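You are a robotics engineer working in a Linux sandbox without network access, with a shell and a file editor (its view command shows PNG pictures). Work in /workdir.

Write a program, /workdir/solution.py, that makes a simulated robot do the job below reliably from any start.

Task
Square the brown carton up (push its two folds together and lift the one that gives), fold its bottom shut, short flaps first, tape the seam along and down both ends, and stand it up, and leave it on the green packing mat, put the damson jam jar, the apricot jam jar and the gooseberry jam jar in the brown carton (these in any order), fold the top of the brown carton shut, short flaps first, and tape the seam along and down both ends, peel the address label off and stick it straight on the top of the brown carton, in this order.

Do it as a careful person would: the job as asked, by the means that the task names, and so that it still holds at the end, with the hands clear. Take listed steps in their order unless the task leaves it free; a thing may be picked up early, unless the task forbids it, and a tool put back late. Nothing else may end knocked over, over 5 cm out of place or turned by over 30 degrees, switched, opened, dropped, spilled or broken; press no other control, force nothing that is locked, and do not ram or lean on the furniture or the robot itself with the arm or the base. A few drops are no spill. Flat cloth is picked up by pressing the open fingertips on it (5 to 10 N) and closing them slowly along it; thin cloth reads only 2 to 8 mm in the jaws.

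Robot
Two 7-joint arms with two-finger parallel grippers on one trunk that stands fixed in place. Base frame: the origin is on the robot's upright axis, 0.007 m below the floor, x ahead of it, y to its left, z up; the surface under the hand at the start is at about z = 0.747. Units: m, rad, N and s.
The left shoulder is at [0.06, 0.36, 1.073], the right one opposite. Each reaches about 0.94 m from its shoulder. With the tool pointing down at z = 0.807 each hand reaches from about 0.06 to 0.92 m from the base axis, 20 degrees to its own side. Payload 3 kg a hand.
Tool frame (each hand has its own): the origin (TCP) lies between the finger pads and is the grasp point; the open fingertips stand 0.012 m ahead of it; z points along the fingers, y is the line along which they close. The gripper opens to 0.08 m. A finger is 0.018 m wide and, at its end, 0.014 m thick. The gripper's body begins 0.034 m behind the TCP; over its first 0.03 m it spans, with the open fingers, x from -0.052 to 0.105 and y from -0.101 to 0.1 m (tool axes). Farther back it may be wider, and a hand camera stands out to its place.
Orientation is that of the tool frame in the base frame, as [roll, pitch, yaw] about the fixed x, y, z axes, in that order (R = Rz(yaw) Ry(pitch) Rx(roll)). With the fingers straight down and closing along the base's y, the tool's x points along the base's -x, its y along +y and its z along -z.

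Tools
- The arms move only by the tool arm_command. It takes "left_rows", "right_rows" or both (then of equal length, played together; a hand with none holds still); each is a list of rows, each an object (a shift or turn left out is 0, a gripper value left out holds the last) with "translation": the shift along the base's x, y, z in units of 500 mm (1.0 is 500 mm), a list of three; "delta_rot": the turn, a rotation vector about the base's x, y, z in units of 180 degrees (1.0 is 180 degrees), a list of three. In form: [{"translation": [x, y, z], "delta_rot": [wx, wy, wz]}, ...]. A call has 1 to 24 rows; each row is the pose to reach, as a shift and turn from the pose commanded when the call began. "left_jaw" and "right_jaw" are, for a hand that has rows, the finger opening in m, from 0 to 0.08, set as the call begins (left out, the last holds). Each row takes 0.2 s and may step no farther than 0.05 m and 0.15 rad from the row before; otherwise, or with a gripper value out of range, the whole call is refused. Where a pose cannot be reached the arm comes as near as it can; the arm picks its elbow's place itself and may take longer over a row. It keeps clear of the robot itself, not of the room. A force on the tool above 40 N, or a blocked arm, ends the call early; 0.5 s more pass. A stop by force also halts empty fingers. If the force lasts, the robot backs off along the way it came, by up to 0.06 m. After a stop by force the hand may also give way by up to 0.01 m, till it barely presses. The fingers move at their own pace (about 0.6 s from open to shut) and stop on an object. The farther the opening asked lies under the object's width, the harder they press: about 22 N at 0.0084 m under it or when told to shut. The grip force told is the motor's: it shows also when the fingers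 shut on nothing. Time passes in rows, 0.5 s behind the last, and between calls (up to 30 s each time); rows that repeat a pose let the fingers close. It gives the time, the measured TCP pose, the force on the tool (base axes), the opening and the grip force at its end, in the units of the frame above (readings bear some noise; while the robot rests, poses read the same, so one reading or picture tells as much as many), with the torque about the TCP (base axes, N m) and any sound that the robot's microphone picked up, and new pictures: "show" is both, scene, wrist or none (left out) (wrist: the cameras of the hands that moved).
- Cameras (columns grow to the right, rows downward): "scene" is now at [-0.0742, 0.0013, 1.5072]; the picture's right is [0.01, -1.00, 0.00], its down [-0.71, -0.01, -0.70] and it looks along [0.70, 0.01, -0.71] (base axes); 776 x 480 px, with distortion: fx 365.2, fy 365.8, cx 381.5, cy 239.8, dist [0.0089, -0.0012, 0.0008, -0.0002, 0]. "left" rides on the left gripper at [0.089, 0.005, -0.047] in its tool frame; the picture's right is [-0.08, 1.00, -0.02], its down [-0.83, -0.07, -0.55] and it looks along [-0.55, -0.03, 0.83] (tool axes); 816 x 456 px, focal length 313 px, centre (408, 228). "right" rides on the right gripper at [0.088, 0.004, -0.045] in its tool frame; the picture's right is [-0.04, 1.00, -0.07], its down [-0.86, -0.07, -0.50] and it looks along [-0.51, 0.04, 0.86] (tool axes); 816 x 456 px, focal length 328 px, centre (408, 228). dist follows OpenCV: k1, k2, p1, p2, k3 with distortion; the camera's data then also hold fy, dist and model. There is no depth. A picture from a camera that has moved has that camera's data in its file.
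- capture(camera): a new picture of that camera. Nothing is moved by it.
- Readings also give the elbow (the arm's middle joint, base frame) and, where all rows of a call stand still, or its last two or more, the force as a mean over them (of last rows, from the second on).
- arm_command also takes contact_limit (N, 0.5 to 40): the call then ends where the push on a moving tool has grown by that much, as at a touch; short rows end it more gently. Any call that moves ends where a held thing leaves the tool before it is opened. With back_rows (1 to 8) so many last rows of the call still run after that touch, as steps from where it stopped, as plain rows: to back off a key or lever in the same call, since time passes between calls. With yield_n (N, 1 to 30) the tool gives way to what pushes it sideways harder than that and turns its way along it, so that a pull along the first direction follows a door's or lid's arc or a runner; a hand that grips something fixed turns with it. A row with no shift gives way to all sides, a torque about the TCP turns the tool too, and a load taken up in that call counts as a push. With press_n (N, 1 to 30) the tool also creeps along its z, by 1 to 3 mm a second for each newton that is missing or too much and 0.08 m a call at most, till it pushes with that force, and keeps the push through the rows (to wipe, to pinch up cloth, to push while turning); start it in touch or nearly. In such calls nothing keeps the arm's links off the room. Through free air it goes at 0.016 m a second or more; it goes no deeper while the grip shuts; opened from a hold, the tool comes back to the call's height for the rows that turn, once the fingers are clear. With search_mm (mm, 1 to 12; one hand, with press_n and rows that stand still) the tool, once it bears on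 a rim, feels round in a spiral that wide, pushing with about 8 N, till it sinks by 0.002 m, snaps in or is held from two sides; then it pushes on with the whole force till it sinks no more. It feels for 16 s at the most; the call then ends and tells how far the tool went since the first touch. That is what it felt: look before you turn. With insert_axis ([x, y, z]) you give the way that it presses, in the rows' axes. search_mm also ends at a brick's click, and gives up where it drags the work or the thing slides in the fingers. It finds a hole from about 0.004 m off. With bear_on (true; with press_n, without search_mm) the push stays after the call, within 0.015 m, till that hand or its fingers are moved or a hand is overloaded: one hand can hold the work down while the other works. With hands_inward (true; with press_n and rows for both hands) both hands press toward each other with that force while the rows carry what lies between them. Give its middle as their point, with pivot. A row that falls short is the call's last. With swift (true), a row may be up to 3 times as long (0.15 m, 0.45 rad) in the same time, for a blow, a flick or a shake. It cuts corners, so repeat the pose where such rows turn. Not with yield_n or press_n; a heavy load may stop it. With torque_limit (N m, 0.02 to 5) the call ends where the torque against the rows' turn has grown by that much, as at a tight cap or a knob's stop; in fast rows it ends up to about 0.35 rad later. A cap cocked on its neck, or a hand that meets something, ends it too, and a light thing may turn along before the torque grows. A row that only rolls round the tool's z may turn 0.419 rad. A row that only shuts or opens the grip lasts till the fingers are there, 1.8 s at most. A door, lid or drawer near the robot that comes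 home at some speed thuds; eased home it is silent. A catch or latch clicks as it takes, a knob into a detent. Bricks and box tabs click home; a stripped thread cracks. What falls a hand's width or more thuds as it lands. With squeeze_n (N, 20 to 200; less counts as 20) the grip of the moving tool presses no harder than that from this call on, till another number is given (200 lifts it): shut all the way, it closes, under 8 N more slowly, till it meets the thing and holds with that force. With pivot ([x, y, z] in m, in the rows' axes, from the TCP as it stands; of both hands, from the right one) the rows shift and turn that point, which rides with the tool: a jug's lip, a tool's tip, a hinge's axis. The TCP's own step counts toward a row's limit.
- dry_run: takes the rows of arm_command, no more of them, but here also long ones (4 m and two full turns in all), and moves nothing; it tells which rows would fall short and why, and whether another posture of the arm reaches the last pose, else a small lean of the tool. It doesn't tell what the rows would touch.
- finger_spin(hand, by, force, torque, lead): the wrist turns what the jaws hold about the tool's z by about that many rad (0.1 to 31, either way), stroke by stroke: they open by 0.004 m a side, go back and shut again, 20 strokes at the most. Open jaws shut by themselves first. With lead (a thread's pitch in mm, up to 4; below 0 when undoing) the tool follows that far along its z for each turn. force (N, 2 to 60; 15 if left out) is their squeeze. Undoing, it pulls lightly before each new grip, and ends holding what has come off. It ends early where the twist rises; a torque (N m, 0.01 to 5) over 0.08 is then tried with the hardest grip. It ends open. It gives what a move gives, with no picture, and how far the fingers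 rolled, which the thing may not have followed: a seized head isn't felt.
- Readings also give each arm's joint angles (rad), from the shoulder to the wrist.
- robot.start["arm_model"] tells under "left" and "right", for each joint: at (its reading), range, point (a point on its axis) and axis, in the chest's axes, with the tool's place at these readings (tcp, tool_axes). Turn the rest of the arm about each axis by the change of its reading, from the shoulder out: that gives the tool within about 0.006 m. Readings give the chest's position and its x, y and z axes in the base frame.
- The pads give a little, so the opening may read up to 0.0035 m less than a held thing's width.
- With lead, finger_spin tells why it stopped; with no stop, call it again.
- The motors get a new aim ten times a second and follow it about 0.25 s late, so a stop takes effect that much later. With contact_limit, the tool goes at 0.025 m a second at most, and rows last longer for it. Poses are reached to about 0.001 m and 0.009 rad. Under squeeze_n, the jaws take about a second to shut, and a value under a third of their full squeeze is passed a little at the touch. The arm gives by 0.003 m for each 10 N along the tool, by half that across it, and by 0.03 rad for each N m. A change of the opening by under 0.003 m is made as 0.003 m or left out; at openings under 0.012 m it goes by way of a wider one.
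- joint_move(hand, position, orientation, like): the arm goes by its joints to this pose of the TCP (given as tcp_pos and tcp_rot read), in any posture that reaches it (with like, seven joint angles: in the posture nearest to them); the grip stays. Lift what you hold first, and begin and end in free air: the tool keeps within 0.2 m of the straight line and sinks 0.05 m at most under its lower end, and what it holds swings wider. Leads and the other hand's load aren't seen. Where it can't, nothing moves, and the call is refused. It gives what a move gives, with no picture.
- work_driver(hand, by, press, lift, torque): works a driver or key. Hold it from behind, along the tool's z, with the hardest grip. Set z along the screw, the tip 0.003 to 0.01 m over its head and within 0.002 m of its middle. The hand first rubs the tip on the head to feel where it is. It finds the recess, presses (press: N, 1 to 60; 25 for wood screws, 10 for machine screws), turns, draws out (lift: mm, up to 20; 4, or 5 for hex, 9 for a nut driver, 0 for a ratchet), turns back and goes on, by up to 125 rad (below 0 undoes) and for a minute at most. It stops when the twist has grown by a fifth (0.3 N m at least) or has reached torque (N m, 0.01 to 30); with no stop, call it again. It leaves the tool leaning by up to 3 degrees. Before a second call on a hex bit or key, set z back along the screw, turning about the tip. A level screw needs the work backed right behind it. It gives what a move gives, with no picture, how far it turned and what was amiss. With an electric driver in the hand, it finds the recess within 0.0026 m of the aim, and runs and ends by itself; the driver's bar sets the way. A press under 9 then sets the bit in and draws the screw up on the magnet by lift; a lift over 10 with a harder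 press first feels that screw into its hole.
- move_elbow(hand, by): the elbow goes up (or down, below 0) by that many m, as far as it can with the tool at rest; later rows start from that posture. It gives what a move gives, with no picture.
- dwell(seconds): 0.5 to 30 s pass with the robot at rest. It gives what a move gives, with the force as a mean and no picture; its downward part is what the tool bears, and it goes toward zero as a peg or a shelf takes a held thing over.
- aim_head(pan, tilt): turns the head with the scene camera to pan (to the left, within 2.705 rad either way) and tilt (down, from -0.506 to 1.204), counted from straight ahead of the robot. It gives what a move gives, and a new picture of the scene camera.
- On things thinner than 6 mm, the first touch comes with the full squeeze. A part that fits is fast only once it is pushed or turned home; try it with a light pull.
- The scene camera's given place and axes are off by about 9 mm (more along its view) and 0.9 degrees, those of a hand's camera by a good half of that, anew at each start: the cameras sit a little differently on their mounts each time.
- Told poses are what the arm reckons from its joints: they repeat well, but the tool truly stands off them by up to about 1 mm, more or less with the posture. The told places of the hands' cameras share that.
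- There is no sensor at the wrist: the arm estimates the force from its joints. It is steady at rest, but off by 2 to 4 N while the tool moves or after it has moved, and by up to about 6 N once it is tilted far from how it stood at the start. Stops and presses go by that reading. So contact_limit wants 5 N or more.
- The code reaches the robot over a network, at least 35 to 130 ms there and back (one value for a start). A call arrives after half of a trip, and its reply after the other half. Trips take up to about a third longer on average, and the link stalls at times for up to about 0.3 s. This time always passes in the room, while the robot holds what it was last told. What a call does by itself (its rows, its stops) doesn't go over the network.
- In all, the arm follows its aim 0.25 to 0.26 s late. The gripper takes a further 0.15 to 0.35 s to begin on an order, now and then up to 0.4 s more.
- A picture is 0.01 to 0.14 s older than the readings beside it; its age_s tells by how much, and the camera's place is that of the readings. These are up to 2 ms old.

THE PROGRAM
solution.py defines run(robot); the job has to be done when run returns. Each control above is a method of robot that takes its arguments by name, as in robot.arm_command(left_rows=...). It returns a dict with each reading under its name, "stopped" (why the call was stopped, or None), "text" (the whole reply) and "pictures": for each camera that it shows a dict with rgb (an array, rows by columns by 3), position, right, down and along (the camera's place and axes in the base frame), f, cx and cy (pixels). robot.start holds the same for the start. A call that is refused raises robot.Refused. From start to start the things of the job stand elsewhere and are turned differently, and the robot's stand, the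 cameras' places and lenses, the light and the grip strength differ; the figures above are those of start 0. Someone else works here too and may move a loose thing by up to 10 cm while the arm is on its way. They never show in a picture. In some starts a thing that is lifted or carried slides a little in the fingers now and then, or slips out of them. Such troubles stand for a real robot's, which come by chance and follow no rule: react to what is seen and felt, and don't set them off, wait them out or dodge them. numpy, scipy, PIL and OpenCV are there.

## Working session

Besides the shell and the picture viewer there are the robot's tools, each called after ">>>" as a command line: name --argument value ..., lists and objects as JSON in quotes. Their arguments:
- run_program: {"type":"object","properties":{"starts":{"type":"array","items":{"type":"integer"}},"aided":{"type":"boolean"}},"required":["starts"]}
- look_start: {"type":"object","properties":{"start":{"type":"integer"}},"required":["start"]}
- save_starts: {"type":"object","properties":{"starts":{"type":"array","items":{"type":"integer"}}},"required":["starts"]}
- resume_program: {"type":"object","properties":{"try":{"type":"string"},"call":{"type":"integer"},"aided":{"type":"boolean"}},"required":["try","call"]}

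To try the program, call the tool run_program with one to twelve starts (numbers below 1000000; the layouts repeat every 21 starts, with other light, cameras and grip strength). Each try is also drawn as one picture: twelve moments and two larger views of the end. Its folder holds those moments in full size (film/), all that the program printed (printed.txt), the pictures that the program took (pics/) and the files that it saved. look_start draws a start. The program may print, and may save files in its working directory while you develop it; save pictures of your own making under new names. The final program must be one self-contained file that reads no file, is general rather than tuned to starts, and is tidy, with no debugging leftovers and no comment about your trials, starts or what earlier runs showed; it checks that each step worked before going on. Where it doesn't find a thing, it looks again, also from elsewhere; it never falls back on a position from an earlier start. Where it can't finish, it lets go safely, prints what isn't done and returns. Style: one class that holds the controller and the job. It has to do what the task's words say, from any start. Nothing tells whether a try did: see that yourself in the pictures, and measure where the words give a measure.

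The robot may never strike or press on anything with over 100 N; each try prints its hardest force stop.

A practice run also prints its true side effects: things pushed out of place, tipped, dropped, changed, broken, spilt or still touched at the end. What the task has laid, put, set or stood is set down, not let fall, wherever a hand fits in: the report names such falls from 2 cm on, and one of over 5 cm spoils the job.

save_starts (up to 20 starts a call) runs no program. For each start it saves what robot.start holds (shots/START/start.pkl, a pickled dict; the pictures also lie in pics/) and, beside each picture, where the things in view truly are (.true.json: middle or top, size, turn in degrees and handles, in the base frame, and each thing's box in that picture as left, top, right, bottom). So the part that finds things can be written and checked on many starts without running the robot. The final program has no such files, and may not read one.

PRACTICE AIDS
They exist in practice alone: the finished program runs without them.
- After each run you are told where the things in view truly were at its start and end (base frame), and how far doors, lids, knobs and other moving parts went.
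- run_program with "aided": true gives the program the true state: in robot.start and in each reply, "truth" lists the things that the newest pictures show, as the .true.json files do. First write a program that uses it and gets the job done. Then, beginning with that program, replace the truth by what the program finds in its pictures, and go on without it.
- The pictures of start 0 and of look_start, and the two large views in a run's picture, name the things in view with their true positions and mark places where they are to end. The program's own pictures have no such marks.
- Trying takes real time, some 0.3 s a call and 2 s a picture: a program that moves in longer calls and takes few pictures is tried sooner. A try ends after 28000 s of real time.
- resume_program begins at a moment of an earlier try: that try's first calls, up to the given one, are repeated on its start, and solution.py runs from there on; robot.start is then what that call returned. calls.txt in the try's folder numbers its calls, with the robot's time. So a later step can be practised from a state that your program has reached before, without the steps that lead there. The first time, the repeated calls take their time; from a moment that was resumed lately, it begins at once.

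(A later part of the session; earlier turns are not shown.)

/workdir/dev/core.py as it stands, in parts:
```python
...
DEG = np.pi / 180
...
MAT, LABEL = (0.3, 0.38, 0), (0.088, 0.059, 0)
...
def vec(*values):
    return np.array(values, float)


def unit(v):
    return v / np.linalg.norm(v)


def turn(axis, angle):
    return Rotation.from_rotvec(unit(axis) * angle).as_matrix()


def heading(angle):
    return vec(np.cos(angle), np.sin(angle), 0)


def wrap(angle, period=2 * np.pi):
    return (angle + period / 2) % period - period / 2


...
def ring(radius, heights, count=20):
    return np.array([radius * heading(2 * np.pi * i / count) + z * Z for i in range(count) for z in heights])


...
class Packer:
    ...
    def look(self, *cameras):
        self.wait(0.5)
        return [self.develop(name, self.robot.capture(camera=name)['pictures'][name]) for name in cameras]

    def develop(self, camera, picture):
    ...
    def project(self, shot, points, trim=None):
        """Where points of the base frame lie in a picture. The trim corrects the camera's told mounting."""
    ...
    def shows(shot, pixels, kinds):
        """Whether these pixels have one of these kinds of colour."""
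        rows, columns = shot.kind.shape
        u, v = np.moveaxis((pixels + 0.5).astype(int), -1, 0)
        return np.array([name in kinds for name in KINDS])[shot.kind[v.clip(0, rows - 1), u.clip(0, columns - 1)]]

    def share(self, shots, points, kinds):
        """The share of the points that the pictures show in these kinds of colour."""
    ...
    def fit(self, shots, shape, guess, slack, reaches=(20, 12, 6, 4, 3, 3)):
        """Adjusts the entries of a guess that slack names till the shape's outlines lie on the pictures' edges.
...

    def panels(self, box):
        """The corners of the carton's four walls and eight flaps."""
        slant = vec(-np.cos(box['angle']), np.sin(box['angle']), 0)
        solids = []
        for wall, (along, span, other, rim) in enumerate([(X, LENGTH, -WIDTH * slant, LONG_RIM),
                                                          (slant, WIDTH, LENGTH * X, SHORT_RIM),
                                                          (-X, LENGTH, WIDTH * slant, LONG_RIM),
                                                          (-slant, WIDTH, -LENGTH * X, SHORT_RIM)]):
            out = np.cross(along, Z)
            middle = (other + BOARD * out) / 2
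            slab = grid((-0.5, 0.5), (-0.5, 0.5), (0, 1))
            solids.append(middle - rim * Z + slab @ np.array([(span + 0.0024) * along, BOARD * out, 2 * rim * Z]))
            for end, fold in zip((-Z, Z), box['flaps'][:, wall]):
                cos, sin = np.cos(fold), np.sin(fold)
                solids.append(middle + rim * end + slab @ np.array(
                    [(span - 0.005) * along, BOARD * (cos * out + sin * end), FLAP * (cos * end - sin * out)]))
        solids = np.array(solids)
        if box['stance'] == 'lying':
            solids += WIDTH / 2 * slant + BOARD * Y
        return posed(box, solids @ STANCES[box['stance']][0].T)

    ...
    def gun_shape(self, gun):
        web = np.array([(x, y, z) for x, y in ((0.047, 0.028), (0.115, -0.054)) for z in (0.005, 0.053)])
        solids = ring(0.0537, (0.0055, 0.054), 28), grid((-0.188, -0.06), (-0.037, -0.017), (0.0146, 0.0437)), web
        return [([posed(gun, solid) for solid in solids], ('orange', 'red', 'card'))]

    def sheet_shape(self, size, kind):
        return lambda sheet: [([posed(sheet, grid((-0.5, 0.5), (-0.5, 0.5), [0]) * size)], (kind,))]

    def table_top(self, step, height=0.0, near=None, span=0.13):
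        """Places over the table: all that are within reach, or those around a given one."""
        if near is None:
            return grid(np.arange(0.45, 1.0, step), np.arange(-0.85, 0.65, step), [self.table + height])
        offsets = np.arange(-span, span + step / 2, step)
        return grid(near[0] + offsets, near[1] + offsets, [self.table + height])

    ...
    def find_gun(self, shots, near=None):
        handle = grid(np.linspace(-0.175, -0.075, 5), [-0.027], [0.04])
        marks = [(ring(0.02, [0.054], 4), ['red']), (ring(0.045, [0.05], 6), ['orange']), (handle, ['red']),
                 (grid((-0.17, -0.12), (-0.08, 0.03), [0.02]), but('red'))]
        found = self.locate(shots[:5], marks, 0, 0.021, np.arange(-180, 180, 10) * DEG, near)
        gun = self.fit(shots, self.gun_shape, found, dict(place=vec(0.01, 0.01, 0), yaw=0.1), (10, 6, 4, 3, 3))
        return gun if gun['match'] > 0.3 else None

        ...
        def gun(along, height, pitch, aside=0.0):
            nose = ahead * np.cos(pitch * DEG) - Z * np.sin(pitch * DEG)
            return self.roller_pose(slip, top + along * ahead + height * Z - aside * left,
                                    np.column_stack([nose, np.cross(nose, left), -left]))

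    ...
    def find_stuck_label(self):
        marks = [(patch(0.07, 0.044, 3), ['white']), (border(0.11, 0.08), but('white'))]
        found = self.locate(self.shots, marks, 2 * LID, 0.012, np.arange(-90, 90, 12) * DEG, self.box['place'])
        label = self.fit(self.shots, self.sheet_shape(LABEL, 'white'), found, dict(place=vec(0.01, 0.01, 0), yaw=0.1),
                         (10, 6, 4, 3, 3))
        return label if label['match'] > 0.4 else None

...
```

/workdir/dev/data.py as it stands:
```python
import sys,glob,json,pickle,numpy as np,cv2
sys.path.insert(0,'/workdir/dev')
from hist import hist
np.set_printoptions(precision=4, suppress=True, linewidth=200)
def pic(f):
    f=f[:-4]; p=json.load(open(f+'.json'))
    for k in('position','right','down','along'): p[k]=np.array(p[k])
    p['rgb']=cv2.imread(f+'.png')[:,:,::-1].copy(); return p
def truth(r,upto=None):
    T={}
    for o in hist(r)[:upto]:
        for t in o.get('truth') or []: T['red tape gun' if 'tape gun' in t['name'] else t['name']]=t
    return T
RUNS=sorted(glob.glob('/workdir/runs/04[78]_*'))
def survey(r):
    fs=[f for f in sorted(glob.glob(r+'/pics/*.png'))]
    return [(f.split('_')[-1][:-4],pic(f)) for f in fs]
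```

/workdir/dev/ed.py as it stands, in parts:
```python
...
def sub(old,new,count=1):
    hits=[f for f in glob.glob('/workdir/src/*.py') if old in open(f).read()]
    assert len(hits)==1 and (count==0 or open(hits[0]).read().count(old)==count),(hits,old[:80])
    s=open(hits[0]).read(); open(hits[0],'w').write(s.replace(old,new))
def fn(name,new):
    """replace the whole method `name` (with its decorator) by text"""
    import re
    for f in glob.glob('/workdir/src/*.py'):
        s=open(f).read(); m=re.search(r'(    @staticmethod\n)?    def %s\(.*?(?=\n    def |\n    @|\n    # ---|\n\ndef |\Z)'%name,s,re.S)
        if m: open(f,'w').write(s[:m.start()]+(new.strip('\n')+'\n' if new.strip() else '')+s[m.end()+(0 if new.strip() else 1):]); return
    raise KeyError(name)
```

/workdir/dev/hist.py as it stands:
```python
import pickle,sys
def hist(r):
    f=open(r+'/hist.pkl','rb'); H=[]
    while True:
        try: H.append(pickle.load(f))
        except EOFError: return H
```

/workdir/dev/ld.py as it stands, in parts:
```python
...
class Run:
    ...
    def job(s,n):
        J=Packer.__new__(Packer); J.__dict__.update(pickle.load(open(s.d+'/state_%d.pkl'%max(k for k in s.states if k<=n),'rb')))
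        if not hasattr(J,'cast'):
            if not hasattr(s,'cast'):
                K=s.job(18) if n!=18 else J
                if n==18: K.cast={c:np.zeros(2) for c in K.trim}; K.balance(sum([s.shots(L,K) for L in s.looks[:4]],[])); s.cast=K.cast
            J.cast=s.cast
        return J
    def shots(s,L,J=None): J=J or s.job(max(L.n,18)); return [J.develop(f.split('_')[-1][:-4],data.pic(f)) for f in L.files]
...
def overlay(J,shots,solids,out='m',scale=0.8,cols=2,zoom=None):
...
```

```bash
cd /workdir/dev; cat wrap.py build.py ld.py ed.py sum.sh lg.sh; ls ../runs | tail -12
```

```text
# ================= development harness =================
import pickle, sys, time, traceback, base64
np.set_printoptions(precision=3, suppress=True, linewidth=200)
LOG=open('log.txt','w')
def log(*a): print(*a,file=LOG,flush=True)
def _pivots(th):
    u=vec(-np.cos(th),np.sin(th),0); n=vec(-np.sin(th),-np.cos(th),0); P={}
    for e,g in(('top',1),('bottom',-1)):
        P['front '+e]=(vec(0,-0.0718,0.048*g),-g*X); P['back '+e]=(vec(0,-0.0682,0.048*g)+0.14*u,g*X)
        P['right '+e]=(vec(-0.1,-0.07,0.0443*g)+0.07*u+0.0018*n,g*u); P['left '+e]=(vec(0.1,-0.07,0.0443*g)+0.07*u-0.0018*n,-g*u)
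    return P
class Tap:
    def __init__(s,robot):
        s.r=robot; s.Refused=robot.Refused; s.n=N0; s.T={}; s.fresh=set(); s.t=0; s.cpu=time.process_time()
        s.start=robot.start
        if 'left_tcp_pos' not in s.start: s.start=s.dwell(seconds=0.5)
    def __getattr__(s,name):
        def call(**kw):
            f=sys._getframe(1); chain=[]
            while f:
                n=f.f_code.co_name
                if n not in('order','glide','move','shift','move_both','attempt','achieve','<lambda>','<listcomp>','<genexpr>','work','run','<module>','step') and f.f_globals is globals(): chain.append((n,f.f_lineno))
                f=f.f_back
            who='<'.join(n for n,_ in chain[:2])+(':%d'%chain[0][1] if chain else '')
            try: o=getattr(s.r,name)(**kw)
            except s.Refused as e:
                log('  !! REFUSED',who,name,kw.get('hand'),np.round(kw.get('position',0),3),str(e)[:200]); raise
            s.n+=1
            if name!='capture': s.fresh=set()
            else:
                for t in o.get('truth') or []: s.T[t['name']]=t; s.fresh.add(t['name'])
            with open('hist.pkl','ab') as f: pickle.dump({**{k:v for k,v in o.items() if k!='pictures'},'who':who,'call':name,'n':s.n},f)
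            cpu=time.process_time()-s.cpu; s.cpu+=cpu
            if name not in('capture',) and not who.startswith('look'):
                hs=[h for h in SIDE if h+'_rows' in kw or kw.get('hand')==h or name=='dwell']
                ex=[l for l in o['text'].split('\n') if not l.startswith(('t:','left_','right_','chest','head pan','stops so far')) and 'joints allow' not in l and 'as was asked' not in l]
                log(s.n,'t%.0f'%o['t'],who,*['%s%s F%s w%.4f'%(h[0].upper(),np.array(o[h+'_tcp_pos']),np.round(o[h+'_wrist_force']).astype(int),o[h+'_grip_width']) for h in hs],*(['~' if all('heard' in l and 'thud' not in l for l in ex) else '!']+ex if ex else []),'cpu %.0f'%cpu if cpu>3 else '')
            return o
        return call
KEYS=('trim','cast','table','felt','jars','spots','box','mat','gun','label','bay','bench')
class Dev(Packer):
    def truebox(s):
        r=s.robot; th=None
        for n,f in(('left',lambda a:a),('right',lambda a:a),('back',lambda a:180-a)):
            if 'brown carton %s wall'%n in r.fresh: th=f(r.T['brown carton %s wall'%n]['now'])*DEG
        if th is None: th=getattr(s,'th',np.pi/2)
        s.th=th; A=[];B=[]
        for k,(p,ax) in _pivots(th).items():
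            n='brown carton '+k+' flap'
            if n in r.fresh:
                t=r.T[n]
                for e in(-0.05,0.05): A.append(p+e*ax); B.append(vec(*t['pivot'])+e*vec(*t['axis']))
        if len(A)<6: return
        A=np.array(A);B=np.array(B); R,e=Rotation.align_vectors(B-B.mean(0),A-A.mean(0)); R=R.as_matrix()
        o=B.mean(0)-R@A.mean(0)
        c=o+R@(vec(0,-0.0736,0) if s.box['stance']=='lying' else vec(-0.07*np.cos(th),0.07*np.sin(th)-0.07,0))
        Q=Rotation.from_matrix(R@STANCES[s.box['stance']][0].T).as_euler('xyz')/DEG
        fl=[[r.T['brown carton %s %s flap'%(w,e)]['now'] if 'brown carton %s %s flap'%(w,e) in r.fresh else np.nan for w in('front','left','back','right')] for e in('bottom','top')]
        log('   TRUE err',((s.box['place']-c)*1000).round(1),'rpy',Q.round(1),'ang %.1f'%(th/DEG),np.round(fl).ravel())
    def show(s,tag):
        b=s.box
        log(s.robot.n,'== %s'%tag,b['stance'],b['place'],'yaw %.1f ang %.1f'%(b['yaw']/DEG,b['angle']/DEG),(b['flaps']/DEG).round().ravel(),'match %.2f'%b.get('match',0))
        s.truebox()
    def save(s):
        pickle.dump({k:getattr(s,k) for k in KEYS},open('state_%d.pkl'%s.robot.n,'wb'))
    def inspect(s,*a,**k):
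        Packer.inspect(s,*a,**k); s.show('inspect'); s.save()
    def survey(s):
        Packer.survey(s); s.show('survey')
        for k in('mat','gun','label','bay','bench'): log('   ',k,getattr(s,k)['place'],'%.1f'%(getattr(s,k)['yaw']/DEG),'%.2f'%getattr(s,k).get('match',0))
        log('    jars',[j['place'] for j in s.jars.values()],'spots',list(s.spots.values()))
        s.save()
    def calibrate(s,doubt):
        if s.overview: return Packer.calibrate(s,doubt)
    def feel_table(s):
        Packer.feel_table(s); log('   felt',s.felt,'true',s.robot.T.get('green packing mat',{}).get('top'))
    def gauge_gun(s):
        o=Packer.gauge_gun(s); log('   slip',o); return o
    def tape_cover(s,*a):
        o=Packer.tape_cover(s,*a); log('   cover',o.round(2)); return o
    def lay_tape(s,*a):
        try: o=Packer.lay_tape(s,*a)
        except InterruptedError as e: log(s.robot.n,'!! SNAG',str(e)[:200]); raise
        log('   cover ends',o); return o
    def home_in(s,hand,name,*a):
        o=Packer.home_in(s,hand,name,*a)
        log('   homed',name,o['place'],'%.1f %.2f'%(o.get('yaw',0)/DEG,o['match']),[(t.get('centre',t.get('top')),t.get('yaw')) for n,t in s.robot.T.items() if name.split()[0] in n and n in s.robot.fresh and 'feeder' not in n]); return o
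    def attempt(s,action,*a):
        def act(*a):
            try: action(*a)
            except InterruptedError as e: log(s.robot.n,'!! SNAG',str(e)[:200]); raise
        return Packer.attempt(s,act,*a)
    def steps(s):
        def wrapped(i,name,f):
            def step():
                log(s.robot.n,'#### STEP',i,name); s.save()
                try: f()
                except Exception as e: log('#### FAILED',traceback.format_exc()[-600:]); raise
            return name,step
        return [wrapped(i,*st) for i,st in enumerate(Packer.steps(s))][FIRST:LAST]
def run(robot):
    d=Dev(Tap(robot))
    if STATE: d.__dict__.update(pickle.loads(base64.b64decode(STATE)))
    if 'custom' in globals(): custom(d)
    else: d.work()
    log(d.robot.n,'#### END t%.0f cpu %.0f'%(d.reply['t'],time.process_time()))
#!/usr/bin/env python3
"""build.py [final] | [first=N last=N state=run/call extra=file]"""
import sys,base64,glob,py_compile,os
os.chdir('/workdir')
a=dict(x.split('=') if '=' in x else (x,1) for x in sys.argv[1:])
core=''.join(open(f).read() for f in sorted(glob.glob('src/*.py')))
open('dev/core.py','w').write(core)
if 'final' not in a:
    st='';n0=0
    if 'state' in a:
        r,n=a['state'].split('/'); n0=int(n); st=base64.b64encode(open(glob.glob('runs/%s*/state_%s.pkl'%(r,n))[0],'rb').read()).decode()
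    core+='\nFIRST,LAST,N0,STATE=%s,%s,%d,%r\n'%(a.get('first',0),a.get('last',None),int(a.get('n0',n0)),st)+open('dev/wrap.py').read()
    if 'extra' in a: core+=open(a['extra']).read()
open('solution.py','w').write(core); py_compile.compile('solution.py',doraise=True); os.system('date'); print(core.count('\n'),'lines')
"""from ld import *: R=Run('049_start8'); R.looks = [(n, who, files, truth)], R.job(n) = Packer with the state before call n, R.shots(look), R.true(look,box)"""
import sys,os,glob,pickle,time,numpy as np,cv2
sys.path.insert(0,'/workdir/dev')
import data
from hist import hist
exec(''.join(open(f).read() for f in sorted(glob.glob('/workdir/src/*.py'))))
_w=open('/workdir/dev/wrap.py').read(); exec(_w[_w.index('def _pivots'):_w.index('class Tap')])
np.set_printoptions(precision=3,suppress=True,linewidth=200)
class Run:
    def __init__(s,r):
        s.d=r if r.startswith('/') else '/workdir/runs/'+r; s.name=os.path.basename(s.d); s.H=hist(s.d); s.looks=[]
        fs=iter(sorted([f for f in glob.glob(s.d+'/pics/*.png') if '/000_' not in f],key=lambda f:int(os.path.basename(f).split('_')[0]))[-sum(o['call']=='capture' for o in s.H):]); new=True; last=None
        for o in s.H:
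            if o['call']!='capture': new=True; last=o; continue
            if new: s.looks.append(SimpleNamespace(who=o['who'].split(':')[0].split('<')[-1],files=[],T={},reply=last)); new=False
            L=s.looks[-1]; L.n=o['n']; L.files.append(next(fs)); L.T.update({t['name']:t for t in o.get('truth') or []})
        s.states=sorted(int(f.split('_')[-1][:-4]) for f in glob.glob(s.d+'/state_*.pkl'))
    def look(s,n): return [L for L in s.looks if L.n>=n][0]
    def job(s,n):
        J=Packer.__new__(Packer); J.__dict__.update(pickle.load(open(s.d+'/state_%d.pkl'%max(k for k in s.states if k<=n),'rb')))
        if not hasattr(J,'cast'):
            if not hasattr(s,'cast'):
                K=s.job(18) if n!=18 else J
                if n==18: K.cast={c:np.zeros(2) for c in K.trim}; K.balance(sum([s.shots(L,K) for L in s.looks[:4]],[])); s.cast=K.cast
            J.cast=s.cast
        return J
    def shots(s,L,J=None): J=J or s.job(max(L.n,18)); return [J.develop(f.split('_')[-1][:-4],data.pic(f)) for f in L.files]
    def true(s,L,J):
        T=L.T; th=np.pi/2; A=[];B=[]
        for n,f in(('left',lambda a:a),('right',lambda a:a),('back',lambda a:180-a)):
            if 'brown carton %s wall'%n in T: th=f(T['brown carton %s wall'%n]['now'])*DEG
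        for k,(p,ax) in _pivots(th).items():
            t=T.get('brown carton '+k+' flap')
            if t:
                for e in(-0.05,0.05): A.append(p+e*ax); B.append(vec(*t['pivot'])+e*vec(*t['axis']))
        if len(A)<6: return None
        A=np.array(A);B=np.array(B); R=Rotation.align_vectors(B-B.mean(0),A-A.mean(0))[0].as_matrix(); o=B.mean(0)-R@A.mean(0)
        st=max(STANCES,key=lambda k:(R@STANCES[k][0].T)[2,2]+0.01*(k==J.box['stance']))
        c=o+R@(vec(0,-0.0736,0) if st=='lying' else vec(-0.07*np.cos(th),0.07*np.sin(th)-0.07,0))
        fl=[[T.get('brown carton %s %s flap'%(w,e),{}).get('now',np.nan) for w in('front','left','back','right')] for e in('bottom','top')]
        return dict(stance=st,place=c,yaw=Rotation.from_matrix(R@STANCES[st][0].T).as_euler('xyz')[2],angle=th,flaps=np.array(fl)*DEG)
def overlay(J,shots,solids,out='m',scale=0.8,cols=2,zoom=None):
    ims=[]
    for sh in shots:
        im=cv2.resize(np.uint8(sh.rgb[...,::-1].clip(0,255)),None,fx=2,fy=2,interpolation=cv2.INTER_CUBIC)
        for S in solids:
            cv2.polylines(im,[cv2.convexHull(np.int32((J.project(sh,S)+.25)*2))],True,(255,0,255),1)
        if zoom is not None:
            c=J.project(sh,zoom[0])*2; im=cv2.getRectSubPix(im,(2*zoom[1],2*zoom[2]),tuple(map(float,c)))
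        ims.append(cv2.resize(im,None,fx=scale/2,fy=scale/2,interpolation=cv2.INTER_AREA))
    return tile(ims,cols,out)
def tile(ims,cols,out='m'):
    if out is None: return ims
    h=max(i.shape[0] for i in ims); w=max(i.shape[1] for i in ims); M=np.zeros(((len(ims)+cols-1)//cols*h,cols*w,3),np.uint8)
    for k,i in enumerate(ims): M[k//cols*h:k//cols*h+i.shape[0],k%cols*w:k%cols*w+i.shape[1]]=i
    cv2.imwrite('/workdir/pics/%s.png'%out,M)
import glob
def sub(old,new,count=1):
    hits=[f for f in glob.glob('/workdir/src/*.py') if old in open(f).read()]
    assert len(hits)==1 and (count==0 or open(hits[0]).read().count(old)==count),(hits,old[:80])
    s=open(hits[0]).read(); open(hits[0],'w').write(s.replace(old,new))
def fn(name,new):
    """replace the whole method `name` (with its decorator) by text"""
    import re
    for f in glob.glob('/workdir/src/*.py'):
        s=open(f).read(); m=re.search(r'(    @staticmethod\n)?    def %s\(.*?(?=\n    def |\n    @|\n    # ---|\n\ndef |\Z)'%name,s,re.S)
        if m: open(f,'w').write(s[:m.start()]+(new.strip('\n')+'\n' if new.strip() else '')+s[m.end()+(0 if new.strip() else 1):]); return
    raise KeyError(name)
#!/bin/bash
# sum.sh run... : key lines of logs
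for r in "$@"; do for d in /workdir/runs/$r; do echo "--- $(basename $d)"; grep -E "${P:-==|TRUE|!|####|felt|slip|cover}" $d/log.txt | sed -E 's/ +/ /g; s/\. / /g; s/; the commanded.*//' | cut -c1-${W:-170}; done; done
#!/bin/bash
# lg.sh RUN from to
awk -v a=$2 -v b=$3 '{ if ($1 ~ /^[0-9]+$/) n=$1; if (n>=a && n<=b) print }' /workdir/runs/$1*/log.txt | sed -E 's/ +/ /g; s/\. / /g; s/\(the readings.*//; s/; the commanded.*//' | cut -c1-${W:-140}
055_start0
056_start0
057_start5
058_start5
059_start64
059_start65
059_start66
059_start67
059_start69
059_start70
059_start72
059_start73
```

```bash
cd /workdir/dev; export OMP_NUM_THREADS=1; cat > t_unm.py <<'E'
from ld import *
def val(J,shots,box):
    walls=J.panels(box)[::3]; pts=0.7*walls+0.3*walls.mean(1,keepdims=True); out=[]
    for sh in shots:
        f=[abs(unit(w[2]-w[0])@unit(w.mean(0)-sh.place))>0.3 for w in walls]
        out.append(J.share([sh],pts[f].reshape(-1,3),['table','mat']) if any(f) else 0)
    return np.array(out)
for g in sys.argv[1:]:
  for d in sorted(glob.glob('/workdir/runs/'+g)):
    R=Run(d); row=[]
    for L in R.looks:
        if L.who!='check_unmoved': continue
        J=R.job(L.n); sh=R.shots(L,J)
        v=val(J,sh,J.box).max()
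        s=[min(val(J,sh,{**J.box,'place':J.box['place']+k*heading(a)}).max() for a in np.arange(8)*np.pi/4) for k in(0.025,0.04)]
        row.append('%d:%d/%d/%d'%(L.n,100*v,100*s[0],100*s[1]))
    print(R.name,*row)
E
python t_unm.py '059*'
```

```text
059_start64 69:0/0/0 90:0/0/0 124:0/0/0 143:0/0/11 158:0/0/0 175:0/0/0 204:0/0/0 268:0/0/0 286:0/0/0 302:0/0/0 319:0/2/22 334:0/0/0 473:0/0/0 515:0/0/0
059_start65 69:0/0/0 91:0/0/0 129:22/0/0 145:22/0/0 161:17/0/0
059_start66 69:0/0/0 90:0/0/0 127:0/0/0 146:0/0/7 161:0/0/0 178:0/0/7 207:0/0/0 271:0/0/0 289:0/0/0 306:0/5/11 321:0/0/0 424:0/0/0 450:0/0/0 491:0/0/0 585:0/0/0
059_start67 69:0/0/0 89:0/0/0 124:0/0/0 143:0/0/15 158:0/0/0 175:0/0/0 204:0/0/0 269:0/0/7 287:0/0/0 304:0/0/8 319:0/0/7 415:0/0/0 441:0/0/15 482:0/0/0
059_start69 70:0/0/0 91:0/0/0 128:0/0/0 147:0/0/0 162:0/0/0 179:0/0/0 219:0/0/0 283:0/0/11 301:0/0/0 318:0/0/16 333:0/0/0 430:0/0/0 472:0/0/0
059_start70 100:0/0/0 120:0/0/0 140:0/0/0 176:0/0/0 195:0/0/15 210:0/0/0 227:0/0/0 256:0/0/0 318:0/0/11 336:0/0/0 352:0/0/0 369:0/0/15 384:0/0/0 480:0/0/0 522:0/0/0
059_start72 69:0/0/0 90:0/0/0 126:0/0/0 145:0/0/11 160:0/0/0 177:0/0/7 206:0/0/0 273:0/0/0 291:0/0/0 308:0/0/15 323:0/0/8
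059_start73 69:0/0/0 90:0/0/0 126:0/0/0 145:0/0/11 160:0/0/0 177:0/0/0 206:0/0/0 271:0/0/0 289:0/0/0 306:0/0/15 321:0/0/0 443:0/0/0 485:0/0/0 560:0/0/0
```

```bash
cd /workdir/dev; export OMP_NUM_THREADS=1; cat > t_unm.py <<'E'
from ld import *
for g in sys.argv[1:]:
  for d in sorted(glob.glob('/workdir/runs/'+g)):
    R=Run(d); row=[]; last=None
    for L in R.looks:
        if L.who=='inspect': last=L
        if L.who!='check_unmoved' or not last: continue
        J=R.job(L.n); now,before=[J.develop('scene',data.pic(l.files[0])) for l in (L,last)]
        px=J.project(now,J.table_top(0.005,near=J.box['place']+0.05*X,span=0.27)[:,None]+ring(0.005,[0],6))
        c=lambda a,b:(J.shows(before,px,a)&J.shows(now,px,b)).all(1).sum()
        row.append('%d:%d/%d/%d'%(L.n,c(['table','mat'],['card']),c(['card'],['mat']),c(['card'],['table'])))
    print(R.name,*row)
E
python t_unm.py '059*'
```

```text
059_start64 69:0/0/0 90:0/0/0 124:0/0/0 143:0/0/0 158:0/0/0 175:0/0/0 204:0/0/0 268:0/0/0 286:0/0/0 302:0/0/0 319:0/0/0 334:0/0/0 473:0/0/0 515:0/0/0
059_start65 69:0/0/0 91:0/0/0 129:0/0/340 145:0/0/333 161:0/0/336
059_start66 69:0/0/0 90:0/0/0 127:0/0/0 146:0/0/0 161:0/0/0 178:0/0/0 207:0/0/0 271:0/0/0 289:0/0/0 306:0/0/0 321:0/0/0 424:0/0/0 450:0/0/0 491:0/0/0 585:0/0/0
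059_start67 69:0/0/0 89:0/0/0 124:0/0/0 143:0/0/0 158:0/0/0 175:0/0/0 204:0/0/0 269:0/0/0 287:0/0/0 304:0/0/0 319:0/0/0 415:0/0/0 441:0/0/0 482:0/0/0
059_start69 70:0/0/0 91:0/0/0 128:0/0/0 147:0/0/0 162:0/0/0 179:0/0/0 219:0/0/14 283:0/0/0 301:0/0/0 318:0/0/0 333:0/0/0 430:0/0/0 472:0/0/20
059_start70 100:0/0/0 120:0/0/0 140:0/0/0 176:0/0/0 195:0/0/0 210:0/0/0 227:0/0/0 256:0/0/96 318:0/0/0 336:0/0/0 352:0/0/0 369:0/0/0 384:0/0/0 480:0/0/0 522:0/0/120
059_start72 69:0/0/0 90:0/0/0 126:0/0/0 145:0/0/0 160:0/0/0 177:0/0/0 206:0/0/0 273:0/0/0 291:0/0/0 308:0/0/0 323:0/0/0
059_start73 69:0/0/0 90:0/0/0 126:0/0/0 145:0/0/0 160:0/0/0 177:0/0/0 206:0/0/0 271:0/0/0 289:0/0/0 306:0/0/0 321:0/0/0 443:0/0/0 485:0/0/0 560:0/0/0
```

```bash
cd /workdir/dev; cat > _e.py <<'E'
from ed import *
import re,glob
fn('check_unmoved','''
    def check_unmoved(self):
        """Breaks off if card now shows where the last look saw the table, or the mat where it saw card."""
        before, now = self.shots[0], self.look('scene')[0]
        pixels = self.project(now, self.table_top(0.005, near=self.box['place'], span=0.3)[:, None] + ring(0.005, [0], 6))
        changed = (self.shows(before, pixels, ['table', 'mat']) & self.shows(now, pixels, ['card'])
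                   | self.shows(before, pixels, ['card']) & self.shows(now, pixels, ['mat']))
        if changed.all(1).sum() > 25:
            raise InterruptedError('the carton has moved')
''')
f='/workdir/src/d_job.py'; s=open(f).read(); s=re.sub(r"self\.check_unmoved\([^)]*\)","self.check_unmoved()",s); open(f,'w').write(s)
E
python _e.py; for r in 64 66 67 69 70 73; do echo "-- $r"; grep -E "crease_top|crease_bottom_long" ../runs/059_start$r/log.txt | sed -E 's/ +/ /g; s/; the commanded.*//; s/<shut_[a-z]*//' | awk 'NR==3||NR==4||NR==10||NR==11||NR==13||NR>=16' | cut -c1-150 | grep -E "F\[ ?-?[0-9]+ +-?[0-9]+ +[0-9]{2}\]|!"; done
```

```text
-- 64
177 t266 crease_bottom_long_flaps<act:973 L[ 0.673 -0.074 0.932] F[ 0 -1 13] w0.0398 R[ 0.676 -0.149 0.932] F[-1 2 17] w0.0400 
178 t276 wait<crease_bottom_long_flaps:206 L[ 0.673 -0.074 0.932] F[ 0 -1 14] w0.0399 R[ 0.676 -0.149 0.932] F[-1 2 18] w0.0400 
484 t744 crease_top<act:1242 L[ 0.711 -0.076 0.863] F[-7 0 13] w0.0798 
488 t754 crease_top<act:1242 R[ 0.712 -0.152 0.863] F[-5 -2 16] w0.0793 
489 t764 wait<crease_top:206 L[ 0.711 -0.076 0.863] F[-4 0 12] w0.0798 R[ 0.712 -0.152 0.863] F[-5 -1 15] w0.0793 
-- 66
180 t277 crease_bottom_long_flaps<act:973 L[ 0.675 -0.023 0.933] F[ 0 -4 16] w0.0399 R[ 0.678 -0.097 0.933] F[ 0 4 16] w0.0399 
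181 t288 wait<crease_bottom_long_flaps:206 L[ 0.675 -0.023 0.933] F[ 1 -4 16] w0.0399 R[ 0.678 -0.097 0.933] F[ 0 4 16] w0.0399 
435 t695 crease_top<act:1242 L[ 0.664 -0.026 0.867] F[-2 1 6] w0.0800 ! stopped in row 2 (left hand): the force on the tool passed its limit at 40 N (
460 t740 crease_top<act:1242 L[ 0.662 -0.024 0.863] F[-7 7 17] w0.0798 
464 t750 crease_top<act:1242 R[ 0.661 -0.102 0.864] F[ 0 1 17] w0.0798 
465 t760 wait<crease_top:206 L[ 0.662 -0.025 0.863] F[-4 4 16] w0.0798 R[ 0.661 -0.102 0.864] F[ 0 1 17] w0.0798 
-- 67
177 t279 crease_bottom_long_flaps<act:973 L[ 0.674 -0.04 0.926] F[ 2 -2 13] w0.0400 R[ 0.676 -0.114 0.927] F[ 0 2 16] w0.0400 
178 t290 wait<crease_bottom_long_flaps:206 L[ 0.674 -0.04 0.926] F[ 2 -1 14] w0.0400 R[ 0.676 -0.114 0.926] F[ 0 2 16] w0.0400 
426 t689 crease_top<act:1242 L[ 0.684 -0.041 0.86 ] F[0 3 7] w0.0799 ! stopped in row 2 (left hand): the force on the tool passed its limit at 40 N (t
451 t734 crease_top<act:1242 L[ 0.682 -0.038 0.857] F[-6 8 16] w0.0799 
455 t744 crease_top<act:1242 R[ 0.681 -0.117 0.857] F[ 3 -1 14] w0.0796 
456 t754 wait<crease_top:206 L[ 0.683 -0.039 0.857] F[-4 6 15] w0.0799 R[ 0.681 -0.117 0.857] F[ 2 -2 14] w0.0796 
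-- 69
181 t269 crease_bottom_long_flaps<act:973 L[ 0.677 -0.035 0.924] F[-1 0 18] w0.0398 R[ 0.679 -0.11 0.924] F[ 0 2 16] w0.0399 
182 t280 wait<crease_bottom_long_flaps:206 L[ 0.677 -0.035 0.924] F[-1 0 18] w0.0398 R[ 0.679 -0.11 0.924] F[ 0 2 15] w0.0399 
441 t683 crease_top<act:1242 L[ 0.683 -0.036 0.855] F[-6 3 18] w0.0800 
445 t692 crease_top<act:1242 R[ 0.682 -0.111 0.855] F[-2 0 16] w0.0800 
446 t703 wait<crease_top:206 L[ 0.684 -0.036 0.855] F[-4 3 17] w0.0800 R[ 0.682 -0.111 0.855] F[-2 0 15] w0.0800 
-- 70
229 t337 crease_bottom_long_flaps<act:973 L[ 0.673 -0.037 0.929] F[ 1 -3 16] w0.0400 R[ 0.676 -0.112 0.929] F[-4 1 16] w0.0399 
230 t348 wait<crease_bottom_long_flaps:206 L[ 0.673 -0.037 0.929] F[ 1 -2 16] w0.0400 R[ 0.676 -0.112 0.929] F[-4 2 16] w0.0399 
491 t768 crease_top<act:1242 L[ 0.719 -0.037 0.86 ] F[-1 2 16] w0.0798 
495 t778 crease_top<act:1242 R[ 0.72 -0.113 0.86 ] F[-3 1 15] w0.0800 
496 t788 wait<crease_top:206 L[ 0.72 -0.037 0.86 ] F[ 0 2 15] w0.0798 R[ 0.72 -0.113 0.86 ] F[-3 1 15] w0.0800 
-- 73
179 t268 crease_bottom_long_flaps<act:973 L[ 0.675 -0.145 0.924] F[ 3 -2 11] w0.0398 R[ 0.678 -0.219 0.924] F[-2 4 15] w0.0402 
180 t279 wait<crease_bottom_long_flaps:206 L[ 0.675 -0.145 0.924] F[ 3 -2 12] w0.0398 R[ 0.678 -0.219 0.924] F[-2 4 15] w0.0402 
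454 t698 crease_top<act:1242 L[ 0.69 -0.145 0.855] F[-2 6 14] w0.0800 
458 t707 crease_top<act:1242 R[ 0.688 -0.221 0.855] F[-2 0 16] w0.0800 
459 t718 wait<crease_top:206 L[ 0.69 -0.145 0.855] F[ 0 4 13] w0.0796 R[ 0.688 -0.221 0.855] F[-2 0 16] w0.0800 
```

```bash
cd /workdir/dev; export OMP_NUM_THREADS=1; cat > t_gun.py <<'E'
from ld import *
def truegun(L,J):
    t=[t for n,t in L.T.items() if 'tape' in n and 'centre' in t and 'yaw' in t]
    if not t: return
    t=t[0]; y=t['yaw']*DEG; return dict(yaw=y,place=vec(*t['centre'][:2],J.table)+turn(Z,y)@vec(0.0366,0.0098,0))
if __name__=='__main__':
 for g in sys.argv[1:]:
  for d in sorted(glob.glob('/workdir/runs/'+g)):
    R=Run(d); row=[]
    for L in R.looks:
        if L.who!='home_in' or not any('take_gun' in o['who'] for o in R.H if L.n<o['n']<=L.n+1): continue
        J=R.job(L.n); sh=R.shots(L,J); T=truegun(L,J) or J.gun
        res=[]
        for off,dy in ((0*X,0),(0.07*X,0.5),(vec(-0.03,0.05,0),-0.3)):
            J.gun={**T,'yaw':T['yaw']+dy}
            G=J.find_gun(sh,T['place']+off)
            res.append('None' if not G else '%.0fmm %.1f m%.2f'%(1000*np.linalg.norm(G['place']-T['place']),wrap(G['yaw']-T['yaw'])/DEG,G['match']))
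        row.append('%d: %s;'%(L.n,' | '.join(res)))
    print(R.name,*row)
E
python t_gun.py '059*'; cat > _a.py <<'E'
from t_gun import *
R=Run('059_start69'); L=R.look(193); J=R.job(193); sh=R.shots(L,J); G=J.find_gun(sh,J.gun['place']); print(G,truegun(L,J))
overlay(J,sh,J.gun_shape(G)[0][0],scale=1)
E
python _a.py
```

```text
059_start64 191: 0mm -0.0 m0.54 | 0mm -0.0 m0.54 | 0mm -0.0 m0.55; 502: 0mm 0.3 m0.59 | 0mm 0.3 m0.59 | 0mm 0.3 m0.59;
059_start65
059_start66 194: 1mm 0.0 m0.54 | 1mm 0.0 m0.54 | 1mm 0.0 m0.56; 478: 2mm 0.3 m0.51 | 2mm 0.3 m0.51 | 2mm 0.1 m0.59; 572: 2mm 0.4 m0.51 | 2mm 0.4 m0.51 | 2mm 0.4 m0.51;
059_start67 191: 0mm 0.3 m0.54 | 0mm 0.3 m0.54 | 0mm 0.3 m0.55; 469: 1mm 0.7 m0.55 | 1mm 0.6 m0.55 | 1mm 0.6 m0.55;
059_start69 195: 2mm 0.4 m0.63 | 2mm 0.4 m0.63 | 2mm 0.4 m0.63; 206: 1mm -0.3 m0.80 | 1mm -0.3 m0.80 | 1mm -0.3 m0.80; 459: 2mm -0.3 m0.64 | 2mm -0.3 m0.64 | 2mm -0.3 m0.64;
059_start70 243: 2mm 0.7 m0.64 | 2mm 0.7 m0.64 | 2mm 0.7 m0.64; 509: 2mm 0.5 m0.64 | 2mm 0.5 m0.64 | 2mm 0.5 m0.63;
059_start72 193: 1mm -1.6 m0.48 | 1mm -1.6 m0.48 | 1mm 0.1 m0.64;
059_start73 193: 2mm 0.5 m0.63 | 2mm 0.5 m0.62 | 2mm 0.5 m0.62; 472: 2mm -0.1 m0.64 | 2mm -0.1 m0.64 | 2mm -0.1 m0.64; 547: 2mm 0.1 m0.59 | 2mm 0.5 m0.63 | 2mm 0.5 m0.64;
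{'place': array([ 0.835, -0.38 ,  0.741]), 'yaw': np.float64(0.5069101219830486), 'score': np.float64(0.738453276047261), 'match': np.float64(0.44398340248962653)} {'yaw': 0.6806784082777885, 'place': array([ 0.837, -0.38 ,  0.741])}
```

View /workdir/pics/m.png

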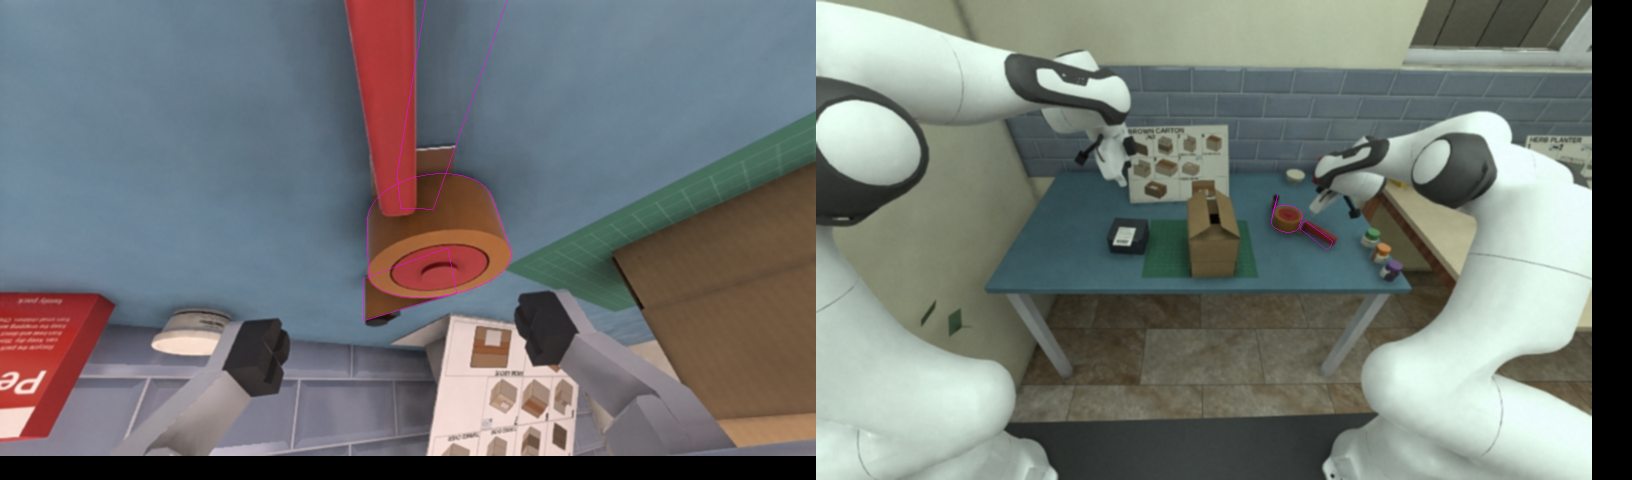

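```bash
cd /workdir/dev; export OMP_NUM_THREADS=1; cat > _e.py <<'E'
from ed import *
sub("""        gun = self.fit(shots, self.gun_shape, found, dict(place=vec(0.01, 0.01, 0), yaw=0.1), (10, 6, 4, 3, 3))
        return gun if gun['match'] > 0.3 else None""","""        gun = max((self.settle(shots, self.gun_shape, {**found, 'yaw': found['yaw'] + skew}) for skew in (0, -0.12, 0.12)),
                  key=lambda fitted: fitted['match'])
        gun = self.settle(shots, self.gun_shape, gun)
        return gun if gun['match'] > 0.3 else None""")
sub("""    def panels(self, box):""","""    def settle(self, shots, shape, guess):
        \"\"\"Fits a thing that can only have shifted and turned on what it stands on.\"\"\"
        return self.fit(shots, shape, guess, dict(place=vec(0.01, 0.01, 0), yaw=0.1), (10, 6, 4, 3, 3))

    def panels(self, box):""")
sub("""        label = self.fit(self.shots, self.sheet_shape(LABEL, 'white'), found, dict(place=vec(0.01, 0.01, 0), yaw=0.1),
                         (10, 6, 4, 3, 3))""","""        label = self.settle(self.shots, self.sheet_shape(LABEL, 'white'), found)""")
E
python _e.py; sed -i "s/ or not any('take_gun' in o\['who'\] for o in R.H if L.n<o\['n'\]<=L.n+1)/ or not (L.n==193 and '69' in d or any('take_gun' in o['who'] for o in R.H if L.n<o['n']<=L.n+1))/" t_gun.py; python t_gun.py '059*'
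```

```text
059_start64 191: 0mm -0.0 m0.54 | 0mm -0.0 m0.54 | 0mm -0.0 m0.53; 502: 0mm 0.4 m0.59 | 0mm 0.4 m0.59 | 0mm 0.4 m0.58;
059_start65
059_start66 194: 1mm 0.0 m0.59 | 1mm 0.0 m0.59 | 1mm 0.0 m0.58; 478: 2mm 0.3 m0.51 | 2mm 0.3 m0.51 | 2mm 0.3 m0.51; 572: 2mm 0.4 m0.50 | 2mm 0.4 m0.50 | 2mm 0.4 m0.50;
059_start67 191: 0mm 0.3 m0.54 | 0mm 0.3 m0.54 | 0mm 0.3 m0.55; 469: 1mm 0.6 m0.55 | 1mm 0.6 m0.55 | 1mm 0.6 m0.55;
059_start69 195: 2mm 0.4 m0.63 | 2mm 0.4 m0.63 | 2mm 0.4 m0.63; 206: 1mm -0.3 m0.80 | 1mm -0.3 m0.80 | 1mm -0.3 m0.80; 459: 2mm -0.3 m0.64 | 2mm -0.3 m0.64 | 2mm -0.3 m0.64;
059_start70 243: 2mm 0.7 m0.64 | 2mm 0.7 m0.64 | 2mm 0.7 m0.64; 509: 2mm 0.5 m0.63 | 2mm 0.5 m0.63 | 2mm 0.5 m0.63;
059_start72 193: 1mm 0.1 m0.64 | 1mm 0.1 m0.64 | 1mm 0.1 m0.64;
059_start73 193: 2mm 0.5 m0.62 | 2mm 0.5 m0.63 | 2mm 0.5 m0.63; 472: 2mm -0.1 m0.64 | 2mm -0.1 m0.64 | 2mm -0.1 m0.64; 547: 2mm 0.5 m0.65 | 2mm 0.5 m0.64 | 2mm 0.5 m0.64;
```

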